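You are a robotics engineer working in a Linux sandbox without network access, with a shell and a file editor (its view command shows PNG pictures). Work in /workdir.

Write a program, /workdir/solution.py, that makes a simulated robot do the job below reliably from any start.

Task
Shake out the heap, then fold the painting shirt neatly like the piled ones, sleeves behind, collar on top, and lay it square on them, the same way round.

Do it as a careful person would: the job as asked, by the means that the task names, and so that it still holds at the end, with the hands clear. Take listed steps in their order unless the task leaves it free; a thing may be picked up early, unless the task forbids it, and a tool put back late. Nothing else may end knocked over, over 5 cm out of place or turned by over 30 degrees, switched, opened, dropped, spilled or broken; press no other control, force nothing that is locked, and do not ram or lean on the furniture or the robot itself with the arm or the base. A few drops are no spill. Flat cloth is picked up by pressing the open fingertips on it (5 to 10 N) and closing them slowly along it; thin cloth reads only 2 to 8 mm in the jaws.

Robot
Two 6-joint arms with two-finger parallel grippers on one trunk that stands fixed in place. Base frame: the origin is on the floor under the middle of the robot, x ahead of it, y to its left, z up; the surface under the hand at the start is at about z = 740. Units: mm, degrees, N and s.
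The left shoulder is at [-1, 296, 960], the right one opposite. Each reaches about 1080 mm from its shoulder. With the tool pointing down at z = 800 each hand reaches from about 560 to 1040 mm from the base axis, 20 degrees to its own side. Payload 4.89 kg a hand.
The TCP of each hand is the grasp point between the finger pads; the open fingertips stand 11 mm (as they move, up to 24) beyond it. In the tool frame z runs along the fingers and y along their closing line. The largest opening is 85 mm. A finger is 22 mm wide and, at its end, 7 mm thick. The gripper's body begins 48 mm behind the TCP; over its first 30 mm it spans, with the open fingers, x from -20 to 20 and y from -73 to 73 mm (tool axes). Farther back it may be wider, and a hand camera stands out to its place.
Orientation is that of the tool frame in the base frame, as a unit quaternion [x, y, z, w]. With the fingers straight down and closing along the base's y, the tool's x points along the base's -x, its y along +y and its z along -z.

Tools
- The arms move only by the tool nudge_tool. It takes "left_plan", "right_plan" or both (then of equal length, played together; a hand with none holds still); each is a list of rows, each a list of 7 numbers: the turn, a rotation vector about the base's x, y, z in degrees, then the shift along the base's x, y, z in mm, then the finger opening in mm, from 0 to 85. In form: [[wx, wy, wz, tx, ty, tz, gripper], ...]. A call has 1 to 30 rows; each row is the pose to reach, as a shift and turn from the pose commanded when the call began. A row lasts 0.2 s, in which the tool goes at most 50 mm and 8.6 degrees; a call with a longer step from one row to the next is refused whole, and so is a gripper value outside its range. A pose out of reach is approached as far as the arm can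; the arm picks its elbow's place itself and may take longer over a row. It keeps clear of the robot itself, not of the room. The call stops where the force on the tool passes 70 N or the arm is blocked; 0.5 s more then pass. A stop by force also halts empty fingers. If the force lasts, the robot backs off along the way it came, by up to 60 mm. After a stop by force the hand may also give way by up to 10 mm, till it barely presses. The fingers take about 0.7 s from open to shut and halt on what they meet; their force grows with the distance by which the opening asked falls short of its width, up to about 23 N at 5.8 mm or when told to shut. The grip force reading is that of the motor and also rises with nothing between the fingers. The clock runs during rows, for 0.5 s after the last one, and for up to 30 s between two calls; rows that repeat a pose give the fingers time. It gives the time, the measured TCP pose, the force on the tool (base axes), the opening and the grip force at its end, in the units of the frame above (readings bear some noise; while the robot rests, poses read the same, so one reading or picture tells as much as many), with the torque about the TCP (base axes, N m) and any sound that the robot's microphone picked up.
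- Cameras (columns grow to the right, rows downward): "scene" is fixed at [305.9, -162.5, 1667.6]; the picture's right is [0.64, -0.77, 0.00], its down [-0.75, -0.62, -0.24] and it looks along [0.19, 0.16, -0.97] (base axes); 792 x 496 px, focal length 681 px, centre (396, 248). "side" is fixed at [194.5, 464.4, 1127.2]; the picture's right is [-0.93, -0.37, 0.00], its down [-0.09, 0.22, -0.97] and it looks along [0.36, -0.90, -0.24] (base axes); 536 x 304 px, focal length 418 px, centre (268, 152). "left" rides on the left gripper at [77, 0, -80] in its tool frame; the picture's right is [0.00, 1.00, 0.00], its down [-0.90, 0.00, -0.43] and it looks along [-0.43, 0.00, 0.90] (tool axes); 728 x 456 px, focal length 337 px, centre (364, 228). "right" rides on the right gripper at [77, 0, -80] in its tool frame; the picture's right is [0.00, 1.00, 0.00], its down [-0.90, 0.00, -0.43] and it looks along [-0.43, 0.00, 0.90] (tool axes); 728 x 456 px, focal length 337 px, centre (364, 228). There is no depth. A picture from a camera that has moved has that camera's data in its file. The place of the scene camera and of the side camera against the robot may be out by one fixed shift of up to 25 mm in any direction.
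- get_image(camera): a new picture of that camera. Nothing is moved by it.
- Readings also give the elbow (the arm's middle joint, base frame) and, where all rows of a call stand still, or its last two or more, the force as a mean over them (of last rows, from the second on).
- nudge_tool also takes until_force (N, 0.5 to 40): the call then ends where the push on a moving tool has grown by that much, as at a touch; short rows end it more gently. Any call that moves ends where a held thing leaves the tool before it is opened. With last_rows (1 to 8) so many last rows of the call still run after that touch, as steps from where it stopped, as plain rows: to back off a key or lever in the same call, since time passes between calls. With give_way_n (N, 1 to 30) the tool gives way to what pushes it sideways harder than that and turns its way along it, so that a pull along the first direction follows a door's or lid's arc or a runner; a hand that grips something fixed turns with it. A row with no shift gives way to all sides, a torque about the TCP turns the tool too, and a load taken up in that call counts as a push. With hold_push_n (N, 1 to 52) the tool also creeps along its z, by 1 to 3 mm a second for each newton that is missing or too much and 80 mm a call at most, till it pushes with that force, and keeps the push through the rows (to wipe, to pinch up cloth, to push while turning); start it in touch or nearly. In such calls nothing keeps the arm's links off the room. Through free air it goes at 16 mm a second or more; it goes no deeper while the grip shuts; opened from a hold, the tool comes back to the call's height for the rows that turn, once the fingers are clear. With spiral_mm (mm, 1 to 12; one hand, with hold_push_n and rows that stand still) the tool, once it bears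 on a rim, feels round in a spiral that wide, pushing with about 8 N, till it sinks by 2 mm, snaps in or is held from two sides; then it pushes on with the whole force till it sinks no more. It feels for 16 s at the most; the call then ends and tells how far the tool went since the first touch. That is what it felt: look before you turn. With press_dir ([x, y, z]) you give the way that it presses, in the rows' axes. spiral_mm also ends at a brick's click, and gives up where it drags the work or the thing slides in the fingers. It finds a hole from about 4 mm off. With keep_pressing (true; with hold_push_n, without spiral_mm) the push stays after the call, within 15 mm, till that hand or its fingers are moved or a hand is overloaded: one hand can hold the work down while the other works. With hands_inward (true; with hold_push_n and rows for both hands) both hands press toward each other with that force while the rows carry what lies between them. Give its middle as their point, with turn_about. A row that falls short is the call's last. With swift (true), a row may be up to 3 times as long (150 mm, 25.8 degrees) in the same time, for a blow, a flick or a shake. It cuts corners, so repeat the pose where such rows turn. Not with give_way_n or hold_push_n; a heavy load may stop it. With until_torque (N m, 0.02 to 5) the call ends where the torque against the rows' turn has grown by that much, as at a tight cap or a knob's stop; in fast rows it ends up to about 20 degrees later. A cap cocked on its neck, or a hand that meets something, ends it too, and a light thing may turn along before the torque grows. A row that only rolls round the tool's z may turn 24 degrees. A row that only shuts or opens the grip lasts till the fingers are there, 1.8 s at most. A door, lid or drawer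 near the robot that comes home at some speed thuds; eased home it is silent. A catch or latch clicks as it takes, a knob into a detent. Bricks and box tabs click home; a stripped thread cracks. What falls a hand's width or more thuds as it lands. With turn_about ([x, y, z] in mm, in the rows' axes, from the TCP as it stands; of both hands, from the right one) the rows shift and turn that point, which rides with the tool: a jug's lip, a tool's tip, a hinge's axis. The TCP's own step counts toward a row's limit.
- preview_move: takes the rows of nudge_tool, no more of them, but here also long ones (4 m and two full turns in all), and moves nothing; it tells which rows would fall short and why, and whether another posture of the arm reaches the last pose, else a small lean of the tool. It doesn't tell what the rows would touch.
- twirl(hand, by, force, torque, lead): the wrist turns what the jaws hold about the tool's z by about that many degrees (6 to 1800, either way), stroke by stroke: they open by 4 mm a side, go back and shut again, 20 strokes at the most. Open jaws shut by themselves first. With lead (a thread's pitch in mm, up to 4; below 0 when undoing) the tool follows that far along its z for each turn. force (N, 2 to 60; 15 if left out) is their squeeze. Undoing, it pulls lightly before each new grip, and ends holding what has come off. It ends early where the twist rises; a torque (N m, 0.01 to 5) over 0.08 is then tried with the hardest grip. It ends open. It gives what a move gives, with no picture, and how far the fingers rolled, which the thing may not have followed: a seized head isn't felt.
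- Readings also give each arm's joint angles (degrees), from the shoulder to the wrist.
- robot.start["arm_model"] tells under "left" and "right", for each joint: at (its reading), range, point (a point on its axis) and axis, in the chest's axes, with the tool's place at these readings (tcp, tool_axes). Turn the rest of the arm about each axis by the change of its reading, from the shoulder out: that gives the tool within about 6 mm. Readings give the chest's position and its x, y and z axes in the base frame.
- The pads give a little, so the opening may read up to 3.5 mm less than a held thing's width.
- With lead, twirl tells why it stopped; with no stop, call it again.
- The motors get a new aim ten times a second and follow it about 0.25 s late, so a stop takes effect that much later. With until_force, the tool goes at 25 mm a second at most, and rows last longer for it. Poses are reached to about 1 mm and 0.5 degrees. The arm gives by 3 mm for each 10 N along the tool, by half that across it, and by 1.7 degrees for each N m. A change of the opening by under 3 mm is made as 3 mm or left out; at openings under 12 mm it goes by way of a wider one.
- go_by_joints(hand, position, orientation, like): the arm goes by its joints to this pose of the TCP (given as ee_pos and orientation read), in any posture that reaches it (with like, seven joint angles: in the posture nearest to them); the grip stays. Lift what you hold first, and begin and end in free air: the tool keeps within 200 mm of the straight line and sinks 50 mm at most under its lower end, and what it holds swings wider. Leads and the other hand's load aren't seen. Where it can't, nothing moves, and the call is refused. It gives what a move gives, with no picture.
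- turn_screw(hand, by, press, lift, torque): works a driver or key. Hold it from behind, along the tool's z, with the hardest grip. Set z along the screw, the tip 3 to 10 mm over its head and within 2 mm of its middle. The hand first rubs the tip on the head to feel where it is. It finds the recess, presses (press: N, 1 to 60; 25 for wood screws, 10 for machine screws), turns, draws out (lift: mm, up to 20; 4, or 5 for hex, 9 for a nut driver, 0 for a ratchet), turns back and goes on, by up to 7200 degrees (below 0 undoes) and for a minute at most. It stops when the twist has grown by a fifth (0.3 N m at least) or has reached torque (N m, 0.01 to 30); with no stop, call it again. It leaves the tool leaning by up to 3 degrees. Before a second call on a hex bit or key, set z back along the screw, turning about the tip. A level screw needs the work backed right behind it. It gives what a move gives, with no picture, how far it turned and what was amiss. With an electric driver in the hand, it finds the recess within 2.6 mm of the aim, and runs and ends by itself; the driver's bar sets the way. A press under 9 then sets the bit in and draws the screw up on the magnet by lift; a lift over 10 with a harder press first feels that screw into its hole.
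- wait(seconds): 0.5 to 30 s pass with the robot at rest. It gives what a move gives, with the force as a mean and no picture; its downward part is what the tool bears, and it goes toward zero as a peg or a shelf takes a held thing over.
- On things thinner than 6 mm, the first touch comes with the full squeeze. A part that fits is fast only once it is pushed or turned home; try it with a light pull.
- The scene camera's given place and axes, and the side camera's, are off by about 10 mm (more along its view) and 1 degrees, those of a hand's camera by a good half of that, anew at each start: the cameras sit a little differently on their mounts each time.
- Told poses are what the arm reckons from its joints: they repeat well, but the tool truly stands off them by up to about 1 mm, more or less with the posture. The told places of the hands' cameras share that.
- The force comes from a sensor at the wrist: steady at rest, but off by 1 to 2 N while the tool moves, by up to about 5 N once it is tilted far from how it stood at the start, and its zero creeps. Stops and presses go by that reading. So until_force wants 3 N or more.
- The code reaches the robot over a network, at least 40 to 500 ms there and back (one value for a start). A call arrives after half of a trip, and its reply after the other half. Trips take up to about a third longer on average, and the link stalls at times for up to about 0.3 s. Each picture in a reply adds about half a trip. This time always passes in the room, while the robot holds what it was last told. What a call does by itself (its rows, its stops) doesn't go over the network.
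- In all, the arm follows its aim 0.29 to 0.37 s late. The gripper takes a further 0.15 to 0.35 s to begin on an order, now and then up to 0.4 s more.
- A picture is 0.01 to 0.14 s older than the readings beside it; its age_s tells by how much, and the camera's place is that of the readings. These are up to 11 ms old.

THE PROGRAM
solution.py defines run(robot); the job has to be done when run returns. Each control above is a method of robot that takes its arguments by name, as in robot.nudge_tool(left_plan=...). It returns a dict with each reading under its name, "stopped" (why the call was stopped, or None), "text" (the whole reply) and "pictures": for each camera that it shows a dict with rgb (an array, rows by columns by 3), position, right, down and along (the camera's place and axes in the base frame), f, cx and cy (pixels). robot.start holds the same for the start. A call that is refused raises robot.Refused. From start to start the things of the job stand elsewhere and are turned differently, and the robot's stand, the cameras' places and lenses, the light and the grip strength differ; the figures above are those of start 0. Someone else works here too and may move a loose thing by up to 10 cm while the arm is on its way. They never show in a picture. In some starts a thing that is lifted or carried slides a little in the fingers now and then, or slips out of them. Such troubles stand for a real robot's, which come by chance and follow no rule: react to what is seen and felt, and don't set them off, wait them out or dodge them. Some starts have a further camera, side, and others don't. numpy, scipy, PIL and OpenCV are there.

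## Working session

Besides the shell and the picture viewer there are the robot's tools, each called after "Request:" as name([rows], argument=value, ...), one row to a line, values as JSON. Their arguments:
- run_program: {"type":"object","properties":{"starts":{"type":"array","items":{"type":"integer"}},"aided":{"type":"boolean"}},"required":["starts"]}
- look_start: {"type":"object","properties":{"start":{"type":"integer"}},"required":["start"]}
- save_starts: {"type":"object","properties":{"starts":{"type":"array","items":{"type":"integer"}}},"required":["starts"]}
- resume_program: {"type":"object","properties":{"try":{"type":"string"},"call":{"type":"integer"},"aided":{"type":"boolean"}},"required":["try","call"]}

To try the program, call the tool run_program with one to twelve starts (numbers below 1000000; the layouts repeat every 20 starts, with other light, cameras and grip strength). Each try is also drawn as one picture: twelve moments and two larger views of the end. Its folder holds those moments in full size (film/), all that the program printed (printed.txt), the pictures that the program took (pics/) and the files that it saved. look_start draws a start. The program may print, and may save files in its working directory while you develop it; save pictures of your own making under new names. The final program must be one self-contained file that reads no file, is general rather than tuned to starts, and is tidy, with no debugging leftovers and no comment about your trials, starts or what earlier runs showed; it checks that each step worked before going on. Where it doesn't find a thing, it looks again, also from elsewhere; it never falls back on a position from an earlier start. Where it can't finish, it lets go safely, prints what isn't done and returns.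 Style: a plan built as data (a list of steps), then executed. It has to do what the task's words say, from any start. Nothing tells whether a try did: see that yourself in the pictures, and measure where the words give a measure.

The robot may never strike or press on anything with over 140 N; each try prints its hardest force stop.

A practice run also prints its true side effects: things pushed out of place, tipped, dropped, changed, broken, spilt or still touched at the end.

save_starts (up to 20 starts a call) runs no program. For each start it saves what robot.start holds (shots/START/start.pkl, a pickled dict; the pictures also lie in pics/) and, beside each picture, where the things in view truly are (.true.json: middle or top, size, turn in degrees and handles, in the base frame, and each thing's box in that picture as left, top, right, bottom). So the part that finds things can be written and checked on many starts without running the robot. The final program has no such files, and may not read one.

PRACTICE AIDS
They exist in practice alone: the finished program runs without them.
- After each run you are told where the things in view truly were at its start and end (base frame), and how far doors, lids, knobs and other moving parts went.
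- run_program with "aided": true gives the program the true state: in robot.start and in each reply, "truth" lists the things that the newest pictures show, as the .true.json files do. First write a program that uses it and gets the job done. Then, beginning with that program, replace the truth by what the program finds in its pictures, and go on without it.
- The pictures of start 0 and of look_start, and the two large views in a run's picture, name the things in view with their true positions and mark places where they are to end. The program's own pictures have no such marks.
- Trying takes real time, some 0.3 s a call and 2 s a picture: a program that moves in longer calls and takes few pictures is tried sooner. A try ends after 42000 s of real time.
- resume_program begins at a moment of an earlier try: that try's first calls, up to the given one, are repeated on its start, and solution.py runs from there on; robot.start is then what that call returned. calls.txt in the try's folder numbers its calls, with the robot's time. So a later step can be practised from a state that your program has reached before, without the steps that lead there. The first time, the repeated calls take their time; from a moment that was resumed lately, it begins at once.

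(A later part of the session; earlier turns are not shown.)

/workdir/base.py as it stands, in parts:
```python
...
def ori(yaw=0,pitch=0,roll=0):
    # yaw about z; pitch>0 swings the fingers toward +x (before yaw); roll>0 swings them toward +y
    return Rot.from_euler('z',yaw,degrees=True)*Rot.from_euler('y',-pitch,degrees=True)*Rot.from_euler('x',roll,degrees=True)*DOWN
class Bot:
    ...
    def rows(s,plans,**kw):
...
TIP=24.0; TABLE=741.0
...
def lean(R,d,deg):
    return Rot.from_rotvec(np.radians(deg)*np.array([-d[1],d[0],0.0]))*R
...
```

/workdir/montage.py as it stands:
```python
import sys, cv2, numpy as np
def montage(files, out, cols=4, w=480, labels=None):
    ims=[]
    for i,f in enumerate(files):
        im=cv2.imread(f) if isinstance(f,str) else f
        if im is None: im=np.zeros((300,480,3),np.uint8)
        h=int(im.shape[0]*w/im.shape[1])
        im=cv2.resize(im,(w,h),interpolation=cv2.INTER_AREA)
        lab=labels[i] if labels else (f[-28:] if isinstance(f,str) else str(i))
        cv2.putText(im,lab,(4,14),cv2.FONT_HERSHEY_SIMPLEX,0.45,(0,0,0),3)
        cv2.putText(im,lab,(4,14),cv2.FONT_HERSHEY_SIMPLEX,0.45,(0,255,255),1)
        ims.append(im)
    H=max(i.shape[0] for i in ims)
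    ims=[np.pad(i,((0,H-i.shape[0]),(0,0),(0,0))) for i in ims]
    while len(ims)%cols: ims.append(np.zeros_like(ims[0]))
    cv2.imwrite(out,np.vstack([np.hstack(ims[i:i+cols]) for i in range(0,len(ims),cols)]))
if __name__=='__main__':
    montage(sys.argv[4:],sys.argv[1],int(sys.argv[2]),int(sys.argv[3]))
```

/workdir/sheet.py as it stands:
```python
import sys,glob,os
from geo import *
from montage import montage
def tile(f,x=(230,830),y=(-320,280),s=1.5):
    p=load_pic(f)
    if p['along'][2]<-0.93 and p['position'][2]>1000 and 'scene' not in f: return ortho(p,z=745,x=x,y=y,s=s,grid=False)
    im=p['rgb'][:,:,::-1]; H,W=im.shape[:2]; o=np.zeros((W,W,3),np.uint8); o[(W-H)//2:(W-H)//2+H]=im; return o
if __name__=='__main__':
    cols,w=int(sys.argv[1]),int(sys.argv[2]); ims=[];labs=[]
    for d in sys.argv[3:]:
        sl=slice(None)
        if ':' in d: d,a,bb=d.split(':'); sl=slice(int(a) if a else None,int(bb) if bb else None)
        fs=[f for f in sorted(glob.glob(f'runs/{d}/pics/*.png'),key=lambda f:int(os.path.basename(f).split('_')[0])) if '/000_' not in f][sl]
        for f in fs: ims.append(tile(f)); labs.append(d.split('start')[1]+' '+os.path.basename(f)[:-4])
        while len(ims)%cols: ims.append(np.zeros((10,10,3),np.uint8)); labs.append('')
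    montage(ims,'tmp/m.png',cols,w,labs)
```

View /workdir/tmp/m.png

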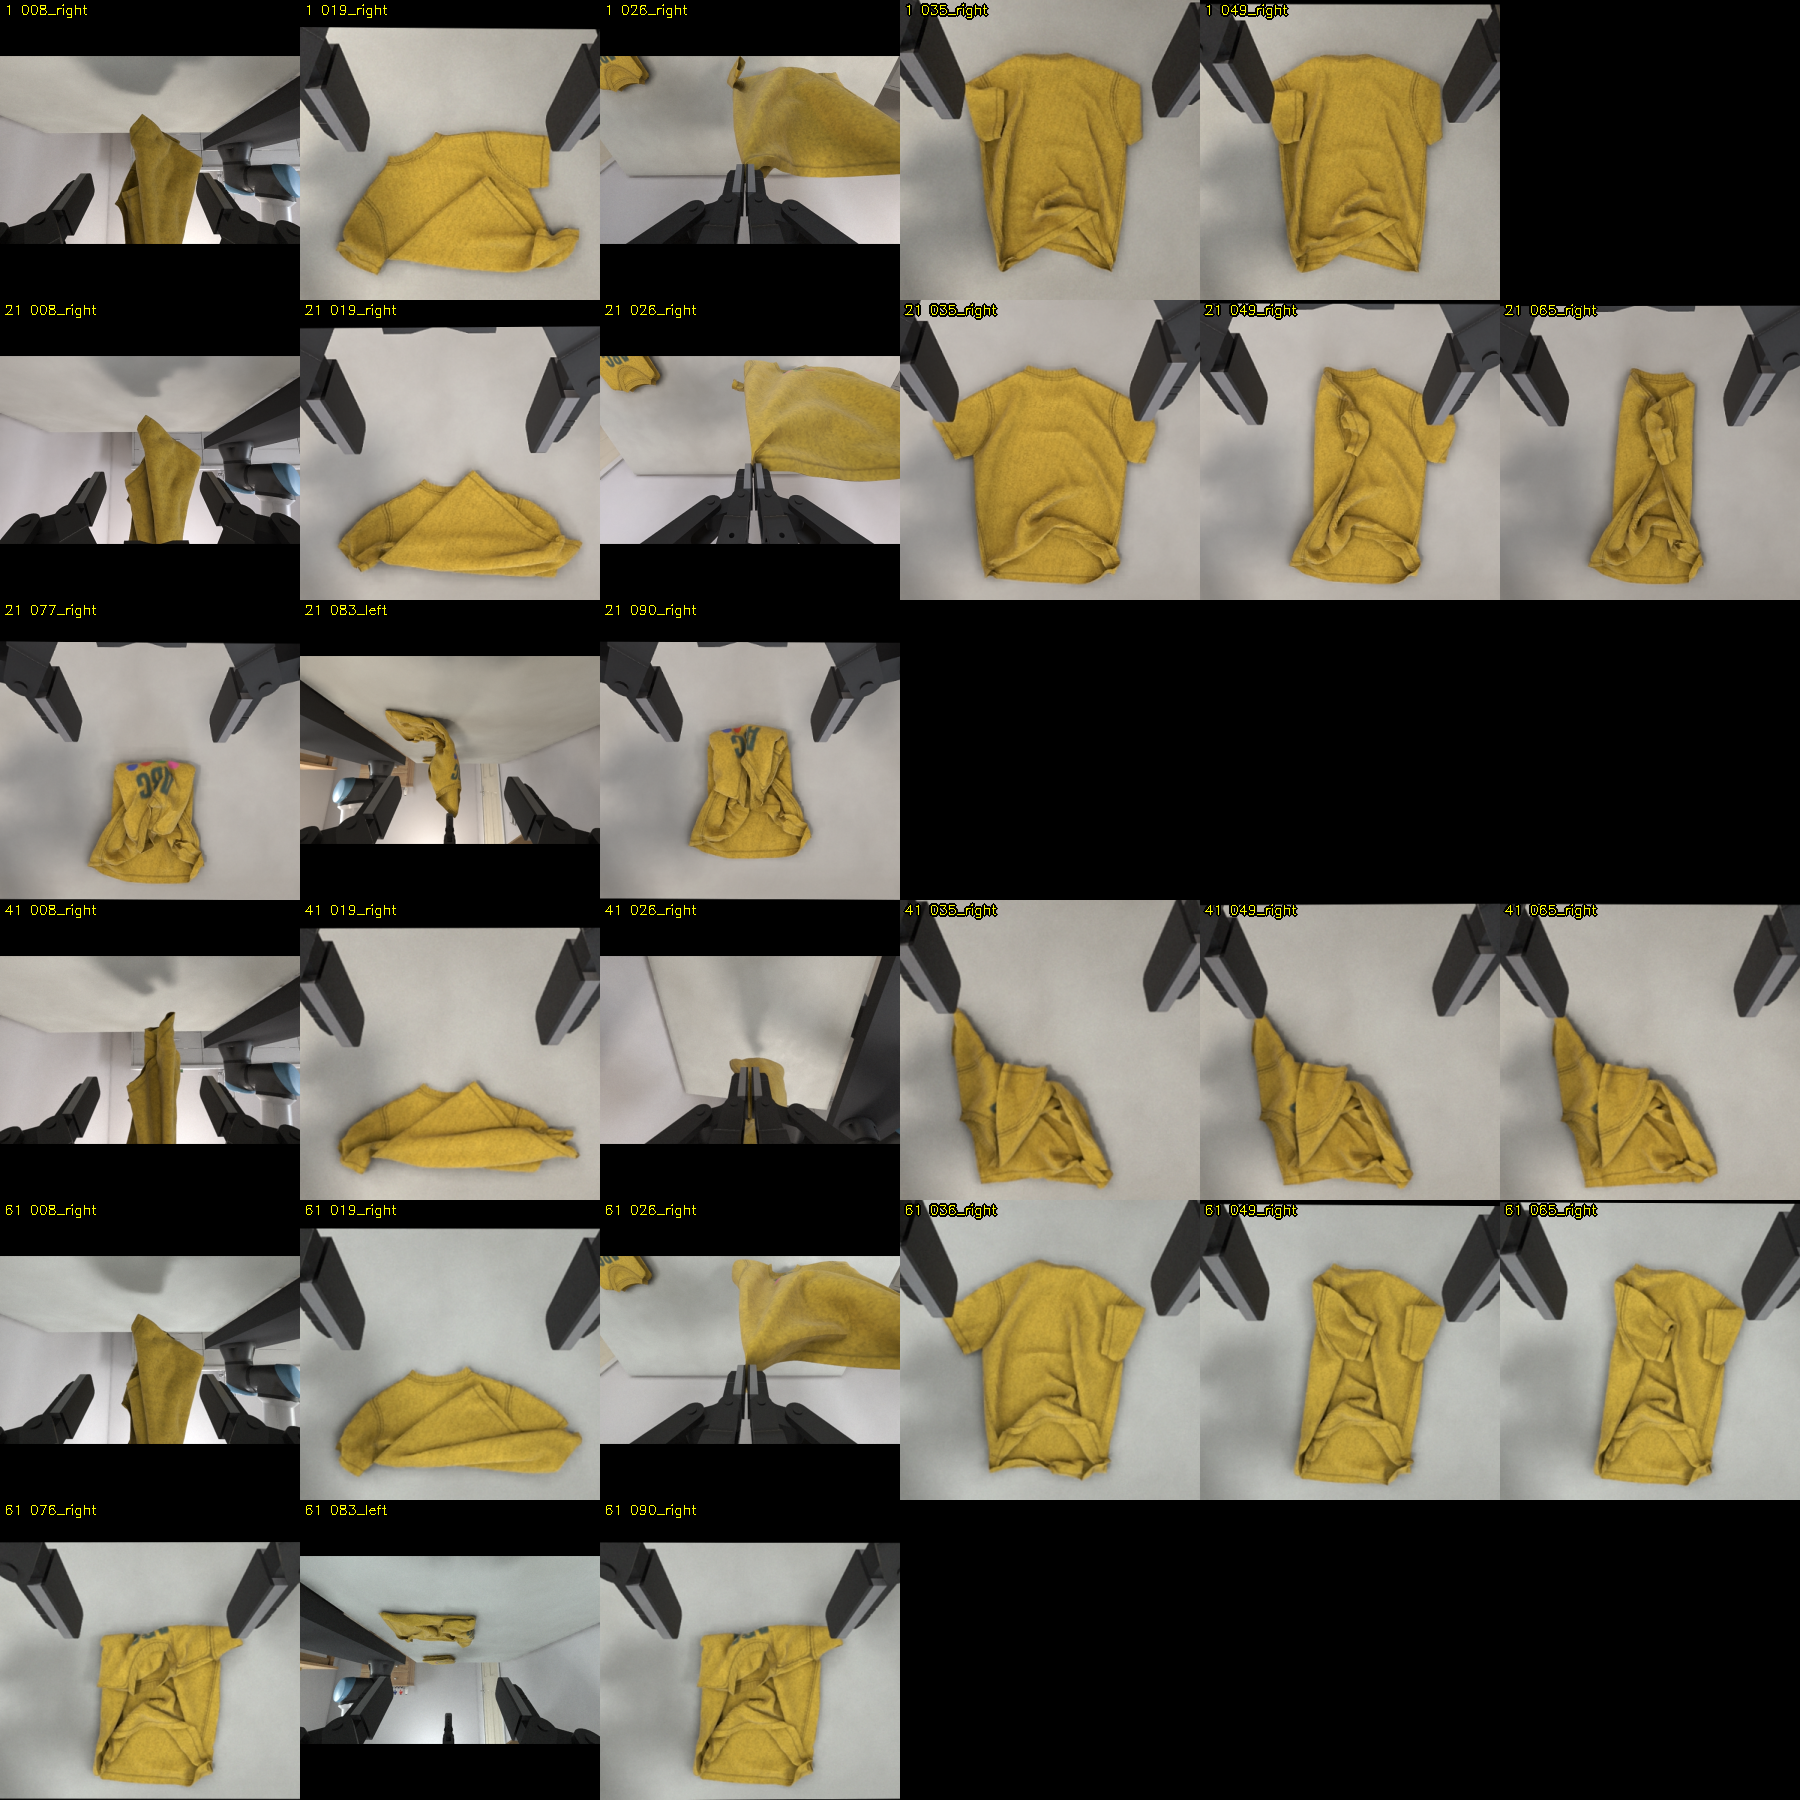

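```bash
cd /workdir; ls runs/005_start1 runs/005_start1/pics; python3 sheet.py 8 230 004_start1 004_start2 004_start7 005_start1 005_start21 005_start41 005_start61; cat runs/005_start1/calls.txt | cut -c1-160 | head -40
```

```text
runs/005_start1:
calls.txt
film
film.png
pics
printed.txt
solution.py

runs/005_start1/pics:
000_left.json
000_left.png
000_right.json
000_right.png
000_scene.json
000_scene.png
000_side.json
000_side.png
010_scene.json
010_scene.png
012_right.json
012_right.png
015_right.json
015_right.png
017_right.json
017_right.png
021_scene.json
021_scene.png
022_side.json
022_side.png
028_right.json
028_right.png
1 2.2 s nudge_tool
2 3.6 s nudge_tool
3 5.0 s nudge_tool
4 7.2 s nudge_tool
5 15.2 s nudge_tool
6 17.4 s nudge_tool
7 20.2 s nudge_tool
8 20.4 s get_image
9 23.9 s nudge_tool
10 24.1 s get_image
11 25.8 s nudge_tool
12 25.9 s get_image
13 28.0 s nudge_tool
14 28.1 s get_image
15 31.0 s nudge_tool
16 33.5 s nudge_tool
17 33.7 s get_image
18 33.9 s get_image
19 38.4 s nudge_tool
20 40.1 s nudge_tool
21 41.5 s nudge_tool
22 45.1 s nudge_tool
23 45.3 s get_image
```

View /workdir/tmp/m.png

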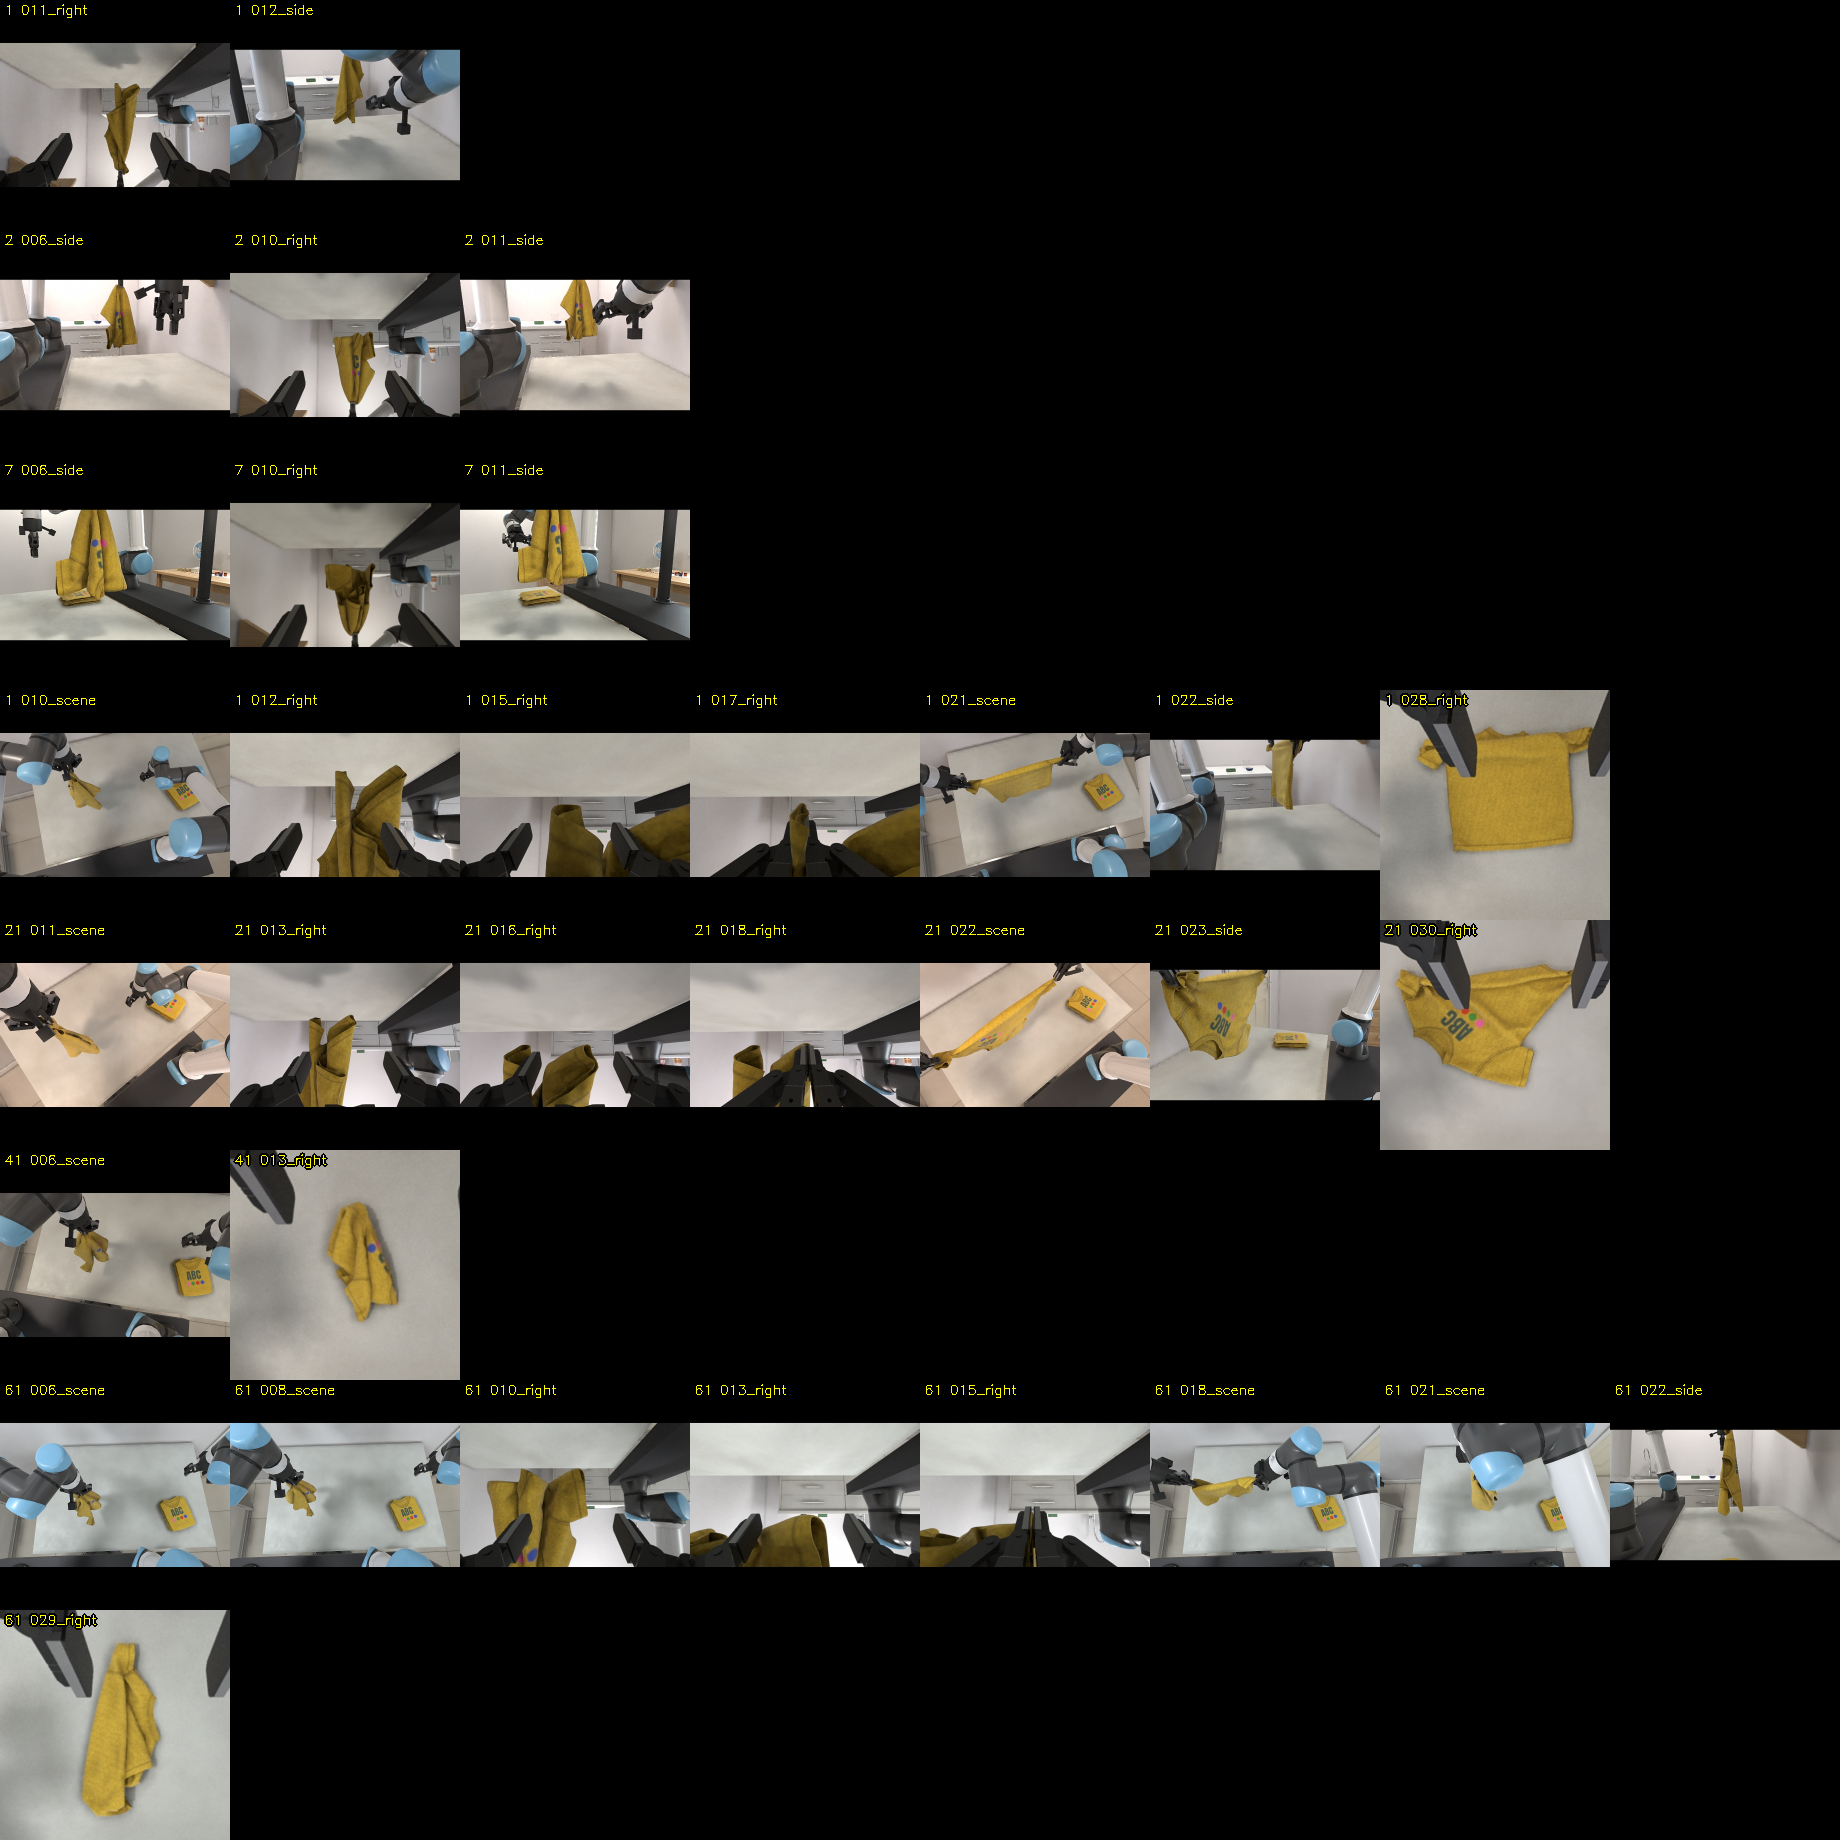

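```bash
cd /workdir; cat > lib.py <<'EOF'
import numpy as np, cv2, os, re
from scipy.spatial.transform import Rotation as Rot
HANDS=('left','right'); SIDE={'left':1,'right':-1}
TABLE=741.0; TIP=24.0
X,Y,Z=np.eye(3)
DOWN=Rot.from_quat([0,1,0,0])
class Trouble(Exception): pass
_log=None
def log(*a):
    global _log
    if _log is None: _log=open('log.txt','w')
    print(*a,file=_log,flush=True)
def variant(): return int(re.search(r'start(\d+)',os.getcwd()).group(1))
def runno(): return int(re.search(r'(\d+)_start',os.getcwd()).group(1))
def unit(v): v=np.asarray(v,float); return v/np.linalg.norm(v)
def perp(v): return np.array([-v[1],v[0]])
def heading(v): return np.degrees(np.arctan2(v[1],v[0]))
def wrap(a,about=0): return (a-about+180)%360-180+about
def P(xy,z,yaw=0,lean=(0,0),grip=0):
    """pose: fingertip place, yaw, lean of the hand's body (degrees, as a vector toward where it leans), opening"""
    return np.array([xy[0],xy[1],z,yaw,lean[0],lean[1],grip],float)
def rot_of(p): return Rot.from_rotvec([-p[5],p[4],0],degrees=True)*Rot.from_euler('z',p[3],degrees=True)*DOWN
def tcp_of(p): return p[:3]-rot_of(p).apply([0,0,TIP])
def mod(p,dz=0,d=(0,0),z=None,grip=None,lean=None,yaw=None,xy=None,back=0):
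    q=p.copy(); q[:3]-=rot_of(p).apply([0,0,back]); q[:2]+=d; q[2]+=dz
    if xy is not None: q[:2]=xy
    if z is not None: q[2]=z
    if grip is not None: q[6]=grip
    if lean is not None: q[4:6]=lean
    if yaw is not None: q[3]=yaw
    return q
class Bot:
    def __init__(s,robot):
        s.r=robot; s.last=robot.start; s.truth=robot.start.get('truth')
        s.grip={h:(0.0 if s.width(h)<11 else min(85.0,s.width(h))) for h in HANDS}
    def width(s,h): return s.last[h+'_grip_width']
    def pose(s,h):
        R=Rot.from_quat(s.last[h+'_orientation']); up=-R.apply(Z)
        t=np.degrees(np.arccos(np.clip(up[2],-1,1))); lean=up[:2]/max(np.linalg.norm(up[:2]),1e-9)*t
        yaw=(Rot.from_rotvec([lean[1],-lean[0],0],degrees=True)*R*DOWN.inv()).as_rotvec(degrees=True)[2]
        q=s.last[h+'_joint angles']
        tip=np.array(s.last[h+'_ee_pos'])-up*TIP
        return P(tip,tip[2],wrap(yaw,SIDE[h]*(q[6]-q[0])),lean,s.grip[h])
    def plan(s,h,poses):
        p0=np.array(s.last[h+'_ee_pos']); r0=Rot.from_quat(s.last[h+'_orientation'])
        return [[*map(float,(rot_of(p)*r0.inv()).as_rotvec(degrees=True)),*map(float,tcp_of(p)-p0),float(p[6])] for p in poses]
    def say(s,tag=''):
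        l=s.last
        log(f"[{tag}] t={l['time']} stop={l.get('stopped')}",*[f"{h[0]}:{np.round(s.pose(h)[:6]).astype(int).tolist()} F{l[h+'_wrist_force']} g{s.width(h)}" for h in HANDS])
    def shirt(s):
        for t in s.truth or []:
            if 'own_corners' in t: return t
    def move(s,ways,step=45,turn=8,hold=0,check=True,**kw):
        ways={h:np.atleast_2d(w) for h,w in ways.items()}
        at={h:s.pose(h) for h in ways}; rows={h:[] for h in ways}
        for k in range(len(next(iter(ways.values())))):
            n=1
            for h,w in ways.items():
                d=w[k]-at[h]; ang=np.hypot(d[3],np.linalg.norm(d[4:6]))
                n=max(n,int(np.ceil((np.linalg.norm(d[:3])+np.radians(ang)*TIP)/step)),int(np.ceil(ang/turn)))
            for h,w in ways.items():
                rows[h]+=[np.r_[(at[h]+(w[k]-at[h])*i/n)[:6],w[k][6]] for i in range(1,n+1)]; at[h]=w[k]
        for h in ways: rows[h]+=[rows[h][-1]]*hold
        n=len(rows[h]); size=int(np.ceil(n/np.ceil(n/30)))
        for h in ways:
            pass
        a=0
        while a<n:
            b=min(n,a+size)
            for h in ways:
                r0=rot_of(s.pose(h))
                b=min([b]+[i for i in range(a+1,b) if abs(rows[h][i][3]-s.pose(h)[3])>150])
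            s.last=s.r.nudge_tool(**{h+'_plan':s.plan(h,rows[h][a:b]) for h in ways},**kw)
            for h in ways: s.grip[h]=rows[h][b-1][6]
            if s.last.get('stopped'):
                if 'until_force' not in kw: s.say('STOPPED')
                if check and 'until_force' not in kw: raise Trouble(s.last['stopped'])
                return s.last['stopped']
            if check and 'hold_push_n' not in kw:
                for h in ways:
                    d=s.pose(h)-rows[h][b-1]
                    if np.linalg.norm(d[:3])>12 or np.linalg.norm(d[3:6])>6:
                        s.say('SHORT'); log(h,np.round(rows[h][b-1]),s.last['text'][:400]); raise Trouble(h+' short')
            a=b
    def go(s,left=None,right=None,**kw):
        return s.move({h:w for h,w in (('left',left),('right',right)) if w is not None},**kw)
    def fly(s,**ways): return s.move(ways,step=80,turn=20,swift=True,hold=1)
    def pic(s,cam):
        rep=s.r.get_image(camera=cam)
        if rep.get('truth'): s.truth=rep['truth']
        return rep['pictures'][cam]
def brief(b):
    s=b.shirt()
    return s and (s['own_corners'],s['neck'],s['lies_open'],s['top_z'])
PARK={'left':P((430,370),980,grip=85),'right':P((430,-420),1000,grip=85)}
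def view(b,x=560,y=-20,z=1150):
    b.fly(left=PARK['left'],right=P((x,y),z,0,(25,0),85)); p=b.pic('right'); log('VIEW',brief(b))
    return p
def low(p):
    R=rot_of(p); return 11*abs(R.apply(X)[2])+(p[6]/2+3)*abs(R.apply(Y)[2])
def pinch(b,grips,push=7,rows=1,clear=50,slide=None):
    b.move({h:[mod(p,dz=clear+low(p)),mod(p,dz=low(p)+4)] for h,p in grips.items()})
    ways={}
    for h,p in grips.items():
        q=b.pose(h); w=[q,q]
        if slide is not None:
            w+=[q]+[mod(q,d=slide[h]*i/3) for i in (1,2,3)]; q=w[-1]
        ways[h]=w+[mod(q,grip=p[6]*(1-i/rows)) for i in range(1,rows+1)]
    b.move(ways,hold_push_n=push,press_dir=[0,0,-1]); b.say('pinched')
def let_go(b,hands,opening=24,back=35):
    ways={}
    for h in hands:
        p=b.pose(h); q=mod(p,grip=opening); q[2]+=low(q)-low(p)
        ways[h]=[q,q,q,q,mod(q,back=back),mod(q,back=back,dz=70)]
    b.move(ways)
def abreast(c,w,z,lean=(0,0),yaw=90,out=0):
    return {h:P((c[0],c[1]+SIDE[h]*w/2),z,-SIDE[h]*yaw,(lean[0],lean[1]+SIDE[h]*out)) for h in HANDS}
def join(*stages): return {h:[s[h] for s in stages] for h in stages[0]}
def gap(b): return np.linalg.norm(b.pose('left')[:2]-b.pose('right')[:2])
def spread(b,way,w0,wmax,yaw=90,L=440,endlean=40,yc=-20,shakes=2,slack=8,zend=10,xend=None,pics=False):
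    w=gap(b); z=TABLE+L+25
    b.move({h:mod(b.pose(h),dz=50) for h in HANDS}); b.say('lifted')
    if pics: b.pic('right'); b.pic('left')
    b.move(join(abreast((500,yc),max(w,220),TABLE+L*0.6,yaw=yaw),abreast((500,yc),w0,z,yaw=yaw)))
    b.move(abreast((500,yc),wmax,z,yaw=yaw),step=10,until_force=4); b.say('taut')
    w=gap(b)-slack; log('width',w)
    b.move(join(*[abreast((500+d*70,yc),w,z+d*15+10,yaw=yaw) for d in (1,-1)*shakes],abreast((500,yc),w,z,yaw=yaw)),step=148,swift=True,hold=2)
    if way<0:
        x1=xend or 300; x0=x1+L+10
        l0=-50 if L>380 else -20
        b.move(join(abreast((x0,yc),w,z,(l0,0),yaw),abreast((x0-60,yc),w,z-48,(l0,0),yaw),abreast((x1+30,yc),w,TABLE+zend+28,(-endlean,0),yaw),abreast((x1,yc),w,TABLE+zend,(-endlean,0),yaw)))
    else:
        x1=xend or 740; x0=x1-L-10
        b.move(join(abreast((x0,yc),w,z,(0,0),yaw),abreast((x0+60,yc),w,z-48,(0,0),yaw),abreast((x1-100,yc),w,TABLE+zend+95,(endlean/2,0),yaw),abreast((x1-30,yc),w,TABLE+zend+28,(endlean,0),yaw),abreast((x1,yc),w,TABLE+zend,(endlean,0),yaw)))
    b.say('laid')
    if pics: b.pic('right')
    let_go(b,HANDS)
EOF
cat > exp.py <<'EOF'
def hem_grips(b,V):
    s=b.shirt(); oc=np.array(s['own_corners'])[:2,:2]; L,R=sorted(oc,key=lambda p:-p[1]); l=unit(L-R); a=perp(l)
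    if a@((L+R)/2-np.array(s['centre'][:2]))<0: a=-a
    th=wrap(heading(l)-90)
    op,inset,ln,yaw,side,sl=[(40,12,0,90,14,0),(40,0,0,90,14,0),(60,0,0,90,14,0),(30,-22,35,90,14,30),(40,9,30,0,10,0),(44,8,0,45,12,0)][V]
    g={h:P(c-a*inset-l*SIDE[h]*side,TABLE,th-SIDE[h]*yaw,a*ln,op) for h,c in (('left',L),('right',R))}
    return g,a,yaw,({h:-a*sl for h in HANDS} if sl else None)
def run(robot):
    b=Bot(robot); n=variant(); V=n%6
    try:
        b.fly(left=PARK['left'],right=P((540,-130),1150,0,(25,0),85)); b.pic('right'); log(brief(b))
        s=b.shirt(); c=np.array(s['centre'][:2]); T=sorted(np.array(s['own_corners'])[2:,:2],key=lambda p:-p[1]); l=unit(T[0]-T[1]); th=wrap(heading(l)-90)
        g={h:P(t-l*SIDE[h]*4,TABLE+2,th-SIDE[h]*90,l*SIDE[h]*12,36) for h,t in zip(HANDS,T)}
        b.fly(**{h:mod(p,z=900) for h,p in g.items()})
        pinch(b,g)
        spread(b,-1,300,520,L=360,endlean=20,xend=320)
        view(b)
        for k in range(2):
            g,a,yaw,sl=hem_grips(b,V)
            b.fly(**{h:mod(p,z=880) for h,p in g.items()})
            pinch(b,g,slide=sl)
            way=-1 if a[0]>0 else 1
            spread(b,way,250,340,yaw=yaw,endlean=33 if (yaw==0 and way<0) else 40,pics=True)
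            view(b)
    except Trouble as e: print('trouble',e); log('trouble',e)
EOF
cat lib.py exp.py > solution.py; python3 -c "
import pickle,numpy as np
from lib import *
class R: pass
r=R(); r.start=pickle.load(open('shots/1/start.pkl','rb')); b=Bot(r); print(b.pose('left'),b.pose('right'))
from base import ori
print((rot_of(P((0,0),0,0,(25,0)))*ori(0,-25).inv()).magnitude(), rot_of(P((0,0),0,-90)).apply(X))
"
```

```text
[ 551.7   97.7 1071.1    0.    -0.    -0.    85. ] [ 5.04200000e+02 -4.09200000e+02  1.00710000e+03  1.14591521e-01
 -0.00000000e+00 -0.00000000e+00  8.50000000e+01]
0.0 [-2.22044605e-16  1.00000000e+00  0.00000000e+00]
```

Request:
run_program(starts=[0,1,2,3,4,5,6,7,8,9,10,11], aided=true)

```text
start 0: the program ran to its end; ended at 22 s after 10 calls; force stops 0; side effects: shirt is still touched; picture: runs/010_start0/film.png
truly, at the start (base frame, mm): yellow painting shirt middle [467.0, -179.0, 772.0], its own corners (two of the hem, then the upper outer ends) [[546.0, -174.0, 741.0], [474.0, -183.0, 741.0], [418.0, -81.0, 741.0], [522.0, -256.0, 741.0]], the middle of its top edge [383.0, -157.0, 745.0], 20% lying open; folded painting shirt middle [446.0, -648.0, 771.0], turned -104.0 degrees; folded painting shirt middle [456.0, -648.0, 750.0], turned -107.0 degrees
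truly, at the end (base frame, mm): yellow painting shirt middle [412.0, -42.0, 759.0], its own corners (two of the hem, then the upper outer ends) [[567.0, -190.0, 742.0], [569.0, 98.0, 744.0], [349.0, 193.0, 782.0], [352.0, -232.0, 786.0]], the middle of its top edge [435.0, -35.0, 744.0], 53% lying open; folded painting shirt middle [456.0, -648.0, 750.0], turned -107.0 degrees; folded painting shirt middle [446.0, -648.0, 771.0], turned -104.0 degrees
trouble left short

start 1: the program ran to its end; ended at 28 s after 10 calls; force stops 0; side effects: shirt is still touched; picture: runs/010_start1/film.png
truly, at the start (base frame, mm): yellow painting shirt middle [417.0, -129.0, 772.0], its own corners (two of the hem, then the upper outer ends) [[496.0, -124.0, 741.0], [424.0, -133.0, 741.0], [368.0, -31.0, 741.0], [472.0, -206.0, 741.0]], the middle of its top edge [333.0, -107.0, 745.0], 20% lying open; folded painting shirt middle [409.0, -575.0, 771.0], turned -74.0 degrees; folded painting shirt middle [419.0, -563.0, 750.0], turned -77.0 degrees
truly, at the end (base frame, mm): yellow painting shirt middle [417.0, -18.0, 764.0], its own corners (two of the hem, then the upper outer ends) [[568.0, -158.0, 742.0], [555.0, 149.0, 742.0], [348.0, 220.0, 782.0], [367.0, -259.0, 802.0]], the middle of its top edge [412.0, -26.0, 742.0], 53% lying open; folded painting shirt middle [419.0, -563.0, 750.0], turned -77.0 degrees; folded painting shirt middle [409.0, -575.0, 771.0], turned -74.0 degrees
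trouble left short

start 2: the program ran to its end; ended at 29 s after 10 calls; force stops 0; side effects: shirt is still touched; picture: runs/010_start2/film.png
truly, at the start (base frame, mm): yellow painting shirt middle [417.0, -129.0, 772.0], its own corners (two of the hem, then the upper outer ends) [[496.0, -125.0, 741.0], [424.0, -133.0, 741.0], [368.0, -31.0, 741.0], [472.0, -206.0, 741.0]], the middle of its top edge [333.0, -107.0, 745.0], 20% lying open; folded painting shirt middle [403.0, -513.0, 771.0], turned -56.0 degrees; folded painting shirt middle [408.0, -508.0, 750.0], turned -59.0 degrees
truly, at the end (base frame, mm): yellow painting shirt middle [412.0, -45.0, 761.0], its own corners (two of the hem, then the upper outer ends) [[572.0, -180.0, 742.0], [550.0, 107.0, 746.0], [349.0, 196.0, 781.0], [352.0, -234.0, 787.0]], the middle of its top edge [420.0, -40.0, 742.0], 53% lying open; folded painting shirt middle [408.0, -508.0, 750.0], turned -59.0 degrees; folded painting shirt middle [403.0, -513.0, 771.0], turned -56.0 degrees
trouble left short

start 3: the program ran to its end; ended at 27 s after 10 calls; force stops 0; side effects: shirt is still touched; picture: runs/010_start3/film.png
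truly, at the start (base frame, mm): yellow painting shirt middle [417.0, -129.0, 772.0], its own corners (two of the hem, then the upper outer ends) [[496.0, -124.0, 741.0], [424.0, -133.0, 741.0], [368.0, -31.0, 741.0], [472.0, -206.0, 741.0]], the middle of its top edge [333.0, -107.0, 745.0], 20% lying open; folded painting shirt middle [382.0, -560.0, 771.0], turned -75.0 degrees; folded painting shirt middle [392.0, -548.0, 750.0], turned -78.0 degrees
truly, at the end (base frame, mm): yellow painting shirt middle [428.0, -24.0, 753.0], its own corners (two of the hem, then the upper outer ends) [[596.0, -170.0, 742.0], [576.0, 142.0, 748.0], [375.0, 204.0, 744.0], [359.0, -244.0, 794.0]], the middle of its top edge [435.0, -32.0, 742.0], 60% lying open; folded painting shirt middle [392.0, -548.0, 750.0], turned -78.0 degrees; folded painting shirt middle [382.0, -560.0, 771.0], turned -75.0 degrees
trouble left short

start 4: the program ran to its end; ended at 24 s after 10 calls; force stops 0; side effects: shirt is still touched; picture: runs/010_start4/film.png
truly, at the start (base frame, mm): yellow painting shirt middle [417.0, -129.0, 772.0], its own corners (two of the hem, then the upper outer ends) [[496.0, -124.0, 741.0], [424.0, -133.0, 741.0], [368.0, -31.0, 741.0], [472.0, -206.0, 741.0]], the middle of its top edge [333.0, -107.0, 745.0], 20% lying open; folded painting shirt middle [355.0, -460.0, 771.0], turned -85.0 degrees; folded painting shirt middle [367.0, -452.0, 750.0], turned -87.0 degrees
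truly, at the end (base frame, mm): yellow painting shirt middle [411.0, -42.0, 759.0], its own corners (two of the hem, then the upper outer ends) [[567.0, -189.0, 742.0], [567.0, 91.0, 742.0], [349.0, 195.0, 782.0], [351.0, -234.0, 786.0]], the middle of its top edge [431.0, -37.0, 744.0], 52% lying open; folded painting shirt middle [367.0, -452.0, 750.0], turned -87.0 degrees; folded painting shirt middle [355.0, -460.0, 771.0], turned -85.0 degrees
trouble left short

start 5: the program ran to its end; ended at 26 s after 10 calls; force stops 0; side effects: shirt is still touched; picture: runs/010_start5/film.png
truly, at the start (base frame, mm): yellow painting shirt middle [473.0, -211.0, 772.0], its own corners (two of the hem, then the upper outer ends) [[394.0, -215.0, 741.0], [466.0, -207.0, 741.0], [523.0, -309.0, 741.0], [418.0, -134.0, 741.0]], the middle of its top edge [557.0, -233.0, 745.0], 20% lying open; folded painting shirt middle [466.0, -688.0, 771.0], turned -114.0 degrees; folded painting shirt middle [475.0, -684.0, 750.0], turned -117.0 degrees
truly, at the end (base frame, mm): yellow painting shirt middle [396.0, 3.0, 754.0], its own corners (two of the hem, then the upper outer ends) [[520.0, 137.0, 745.0], [537.0, -153.0, 743.0], [350.0, -231.0, 783.0], [318.0, 192.0, 756.0]], the middle of its top edge [425.0, 0.0, 746.0], 50% lying open
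trouble right short

start 6: the program ran to its end; ended at 28 s after 10 calls; force stops 0; side effects: shirt is still touched; picture: runs/010_start6/film.png
truly, at the start (base frame, mm): yellow painting shirt middle [417.0, -129.0, 772.0], its own corners (two of the hem, then the upper outer ends) [[496.0, -124.0, 741.0], [424.0, -133.0, 741.0], [368.0, -31.0, 741.0], [472.0, -206.0, 741.0]], the middle of its top edge [333.0, -107.0, 745.0], 20% lying open; folded painting shirt middle [372.0, -481.0, 771.0], turned -102.0 degrees; folded painting shirt middle [382.0, -483.0, 750.0], turned -104.0 degrees
truly, at the end (base frame, mm): yellow painting shirt middle [404.0, -40.0, 753.0], its own corners (two of the hem, then the upper outer ends) [[565.0, -186.0, 742.0], [566.0, 103.0, 743.0], [318.0, 193.0, 754.0], [350.0, -230.0, 785.0]], the middle of its top edge [431.0, -34.0, 742.0], 56% lying open; folded painting shirt middle [382.0, -483.0, 750.0], turned -104.0 degrees; folded painting shirt middle [372.0, -481.0, 771.0], turned -102.0 degrees
trouble right short

start 7: the program ran to its end; ended at 24 s after 10 calls; force stops 0; side effects: shirt is still touched; picture: runs/010_start7/film.png
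truly, at the start (base frame, mm): yellow painting shirt middle [423.0, -111.0, 772.0], its own corners (two of the hem, then the upper outer ends) [[344.0, -115.0, 741.0], [416.0, -107.0, 741.0], [472.0, -209.0, 741.0], [368.0, -34.0, 741.0]], the middle of its top edge [507.0, -133.0, 745.0], 20% lying open; folded painting shirt middle [356.0, -473.0, 771.0], turned -92.0 degrees; folded painting shirt middle [366.0, -472.0, 750.0], turned -95.0 degrees
truly, at the end (base frame, mm): yellow painting shirt middle [397.0, 4.0, 754.0], its own corners (two of the hem, then the upper outer ends) [[524.0, 128.0, 742.0], [534.0, -156.0, 745.0], [349.0, -232.0, 782.0], [318.0, 194.0, 755.0]], the middle of its top edge [421.0, 2.0, 746.0], 51% lying open; folded painting shirt middle [366.0, -472.0, 750.0], turned -95.0 degrees; folded painting shirt middle [356.0, -473.0, 771.0], turned -92.0 degrees
trouble right short

start 8: the program ran to its end; ended at 26 s after 10 calls; force stops 0; side effects: shirt is still touched; picture: runs/010_start8/film.png
truly, at the start (base frame, mm): yellow painting shirt middle [417.0, -129.0, 772.0], its own corners (two of the hem, then the upper outer ends) [[496.0, -124.0, 741.0], [424.0, -133.0, 741.0], [368.0, -31.0, 741.0], [472.0, -206.0, 741.0]], the middle of its top edge [333.0, -107.0, 745.0], 20% lying open; folded painting shirt middle [394.0, -504.0, 771.0], turned -80.0 degrees; folded painting shirt middle [405.0, -492.0, 750.0], turned -83.0 degrees
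truly, at the end (base frame, mm): yellow painting shirt middle [412.0, -42.0, 759.0], its own corners (two of the hem, then the upper outer ends) [[564.0, -186.0, 742.0], [564.0, 102.0, 742.0], [350.0, 195.0, 782.0], [353.0, -243.0, 776.0]], the middle of its top edge [432.0, -36.0, 743.0], 51% lying open; folded painting shirt middle [405.0, -492.0, 750.0], turned -83.0 degrees; folded painting shirt middle [394.0, -504.0, 771.0], turned -80.0 degrees
trouble left short

start 9: the program ran to its end; ended at 28 s after 10 calls; force stops 0; side effects: shirt is still touched; picture: runs/010_start9/film.png
truly, at the start (base frame, mm): yellow painting shirt middle [417.0, -129.0, 772.0], its own corners (two of the hem, then the upper outer ends) [[496.0, -124.0, 741.0], [424.0, -133.0, 741.0], [368.0, -31.0, 741.0], [472.0, -206.0, 741.0]], the middle of its top edge [333.0, -107.0, 745.0], 20% lying open; folded painting shirt middle [329.0, -493.0, 771.0], turned -82.0 degrees; folded painting shirt middle [341.0, -483.0, 750.0], turned -85.0 degrees
truly, at the end (base frame, mm): yellow painting shirt middle [404.0, -39.0, 754.0], its own corners (two of the hem, then the upper outer ends) [[550.0, -194.0, 742.0], [558.0, 100.0, 742.0], [319.0, 193.0, 754.0], [354.0, -237.0, 778.0]], the middle of its top edge [431.0, -34.0, 742.0], 55% lying open; folded painting shirt middle [341.0, -483.0, 750.0], turned -85.0 degrees; folded painting shirt middle [329.0, -493.0, 771.0], turned -82.0 degrees
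trouble right short

start 10: the program ran to its end; ended at 23 s after 10 calls; force stops 0; side effects: shirt is still touched; picture: runs/010_start10/film.png
truly, at the start (base frame, mm): yellow painting shirt middle [423.0, -111.0, 772.0], its own corners (two of the hem, then the upper outer ends) [[344.0, -115.0, 741.0], [416.0, -107.0, 741.0], [472.0, -209.0, 741.0], [368.0, -34.0, 741.0]], the middle of its top edge [507.0, -133.0, 745.0], 20% lying open; folded painting shirt middle [385.0, -490.0, 771.0], turned -105.0 degrees; folded painting shirt middle [394.0, -490.0, 750.0], turned -108.0 degrees
truly, at the end (base frame, mm): yellow painting shirt middle [409.0, 2.0, 759.0], its own corners (two of the hem, then the upper outer ends) [[504.0, 149.0, 741.0], [535.0, -142.0, 742.0], [353.0, -235.0, 786.0], [347.0, 196.0, 783.0]], the middle of its top edge [434.0, -4.0, 746.0], 47% lying open
trouble left short

start 11: the program ran to its end; ended at 25 s after 10 calls; force stops 0; side effects: shirt is still touched; picture: runs/010_start11/film.png
truly, at the start (base frame, mm): yellow painting shirt middle [423.0, -111.0, 772.0], its own corners (two of the hem, then the upper outer ends) [[344.0, -115.0, 741.0], [416.0, -107.0, 741.0], [472.0, -209.0, 741.0], [368.0, -34.0, 741.0]], the middle of its top edge [507.0, -133.0, 745.0], 20% lying open; folded painting shirt middle [405.0, -538.0, 771.0], turned -121.0 degrees; folded painting shirt middle [413.0, -536.0, 750.0], turned -123.0 degrees
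truly, at the end (base frame, mm): yellow painting shirt middle [409.0, 3.0, 758.0], its own corners (two of the hem, then the upper outer ends) [[521.0, 142.0, 742.0], [533.0, -145.0, 742.0], [353.0, -235.0, 782.0], [348.0, 192.0, 784.0]], the middle of its top edge [435.0, -2.0, 746.0], 47% lying open; folded painting shirt middle [405.0, -538.0, 771.0], turned -121.0 degrees; folded painting shirt middle [413.0, -536.0, 750.0], turned -123.0 degrees
trouble left short
```

```bash
cd /workdir; cat runs/010_start1/log.txt | cut -c1-600; cat runs/010_start6/log.txt | cut -c1-300 | head -8; python3 -c "
import pickle
d=pickle.load(open('shots/1/start.pkl','rb'));
import pprint; pprint.pprint(d['arm_model']['left'],width=200)"
```

```text
([[496.0, -124.0, 741.0], [424.0, -133.0, 741.0], [368.0, -31.0, 741.0], [472.0, -206.0, 741.0]], [333.0, -107.0, 745.0], 0.2, 851.0)
[pinched] t=12.7 stop=None l:[370, -34, 745, -59, -6, 10] F[-1.5, 0.9, 7.6] g3.6 r:[471, -202, 744, 121, 6, -11] F[0.8, -0.5, 7.7] g5.6
[lifted] t=13.9 stop=None l:[370, -34, 793, -59, -6, 10] F[-0.2, 0.2, 0.0] g3.6 r:[469, -202, 792, 121, 6, -10] F[-0.2, 0.7, -0.4] g5.2
[taut] t=21.7 stop=stopped in row 11 (left hand): the force on the tool changed by as much as was asked; the commanded pose now lies on the row's line, as far along as the tool got l:[500, 223, 1126, -90, 0, 0] F[-0.1, -3.7, -0.4] g3.6 r:[501, -263, 1125, 90, 0, 0] F[0.5, 3.5, -0.4] g2.8
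width 478.2985746362694
[SHORT] t=28.1 stop=None l:[348, 219, 780, -90, -20, 0] F[-0.8, -2.2, 0.2] g3.2 r:[368, -259, 798, 90, -20, 0] F[-0.8, 1.5, -0.4] g2.8
left [320. 219. 751. -90. -20.   0.   0.] time: 28.1
left_ee_pos: [340.3, 219.1, 802.4]
left_orientation: [0.696, 0.697, 0.122, 0.123]
left_wrist_force: [-0.8, -2.2, 0.2]
left_moment: [-0.07, -0.05, 0.0]
left_grip_width: 3.2
left_gripper_force: 33.9
left_joint angles: [17.0, 9.2, 0.0, 158.2, 186.5, 95.7, -73.8]
left_elbow: [122.9, 392.9, 1380.2]
right_ee_pos: [359.7, -258.9, 820.3]
right_orientation: [0.698, -0.695, 0.123, -0.122]
right_w
trouble left short
([[496.0, -124.0, 741.0], [424.0, -133.0, 741.0], [368.0, -31.0, 741.0], [472.0, -206.0, 741.0]], [333.0, -107.0, 745.0], 0.2, 851.0)
[pinched] t=12.6 stop=None l:[371, -35, 745, -59, -6, 11] F[-1.2, 0.2, 7.7] g3.9 r:[471, -203, 744, 121, 6, -10] F[1.1, 0.8, 7.5] g7.6
[lifted] t=14.4 stop=None l:[370, -35, 792, -59, -6, 11] F[0.3, 0.2, 0.3] g3.7 r:[470, -203, 792, 121, 6, -10] F[-0.4, -0.8, -1.3] g3.7
[taut] t=20.9 stop=stopped in row 8 (right hand): the force on the tool changed by as much as was asked; the commanded pose now lies on the row's line, as far along as the tool got l:[500, 194, 1126, -90, 0, 0] F[0.7, -2.8, 0.5] g3.7 r:[500, -235, 1126, 90, 0, 0] F[-0.1, 2.8, -0.1] g3.7
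width 420.4999724328261
[SHORT] t=27.5 stop=None l:[320, 191, 752, -90, -20, 0] F[1.4, -1.2, 1.4] g3.7 r:[352, -230, 781, 90, -20, 0] F[-2.8, 2.1, 1.5] g3.7
right [ 320. -230.  751.   90.  -20.    0.    0.] time: 27.5
left_ee_pos: [311.3, 190.7, 774.8]
{'at': [20.08, 11.22, 0.0, 84.62, 95.84, 90.0, 20.08],
 'axis': [[0.0, 0.0, -1.0], [0.3434, 0.9392, 0.0], [0.0, 0.0, 0.0], [0.3434, 0.9392, 0.0], [-0.3434, -0.9392, 0.0], [0.9392, -0.3434, 0.0001], [-0.0001, 0.0001, 1.0]],
 'point': [[60.0, 420.0, 0.0], [12.6, 290.4, 0.0], [12.6, 290.4, 0.0], [135.2, 385.0, 416.9], [501.5, 251.1, 377.0], [457.9, 131.9, 377.0], [551.8, 97.5, 277.0]],
 'range': [[-170.0, 170.0], [-95.0, 112.0], [0.0, 0.0], [2.0, 164.0], [-66.0, 273.0], [-170.0, 170.0], [-175.0, 175.0]],
 'slides': [False, False, False, False, False, False, False],
 'tcp': [551.8, 97.5, 135.0],
 'tool_axes': [[-1.0, 0.0, -0.0001], [0.0, 1.0, -0.0001], [0.0001, -0.0001, -1.0]]}
```

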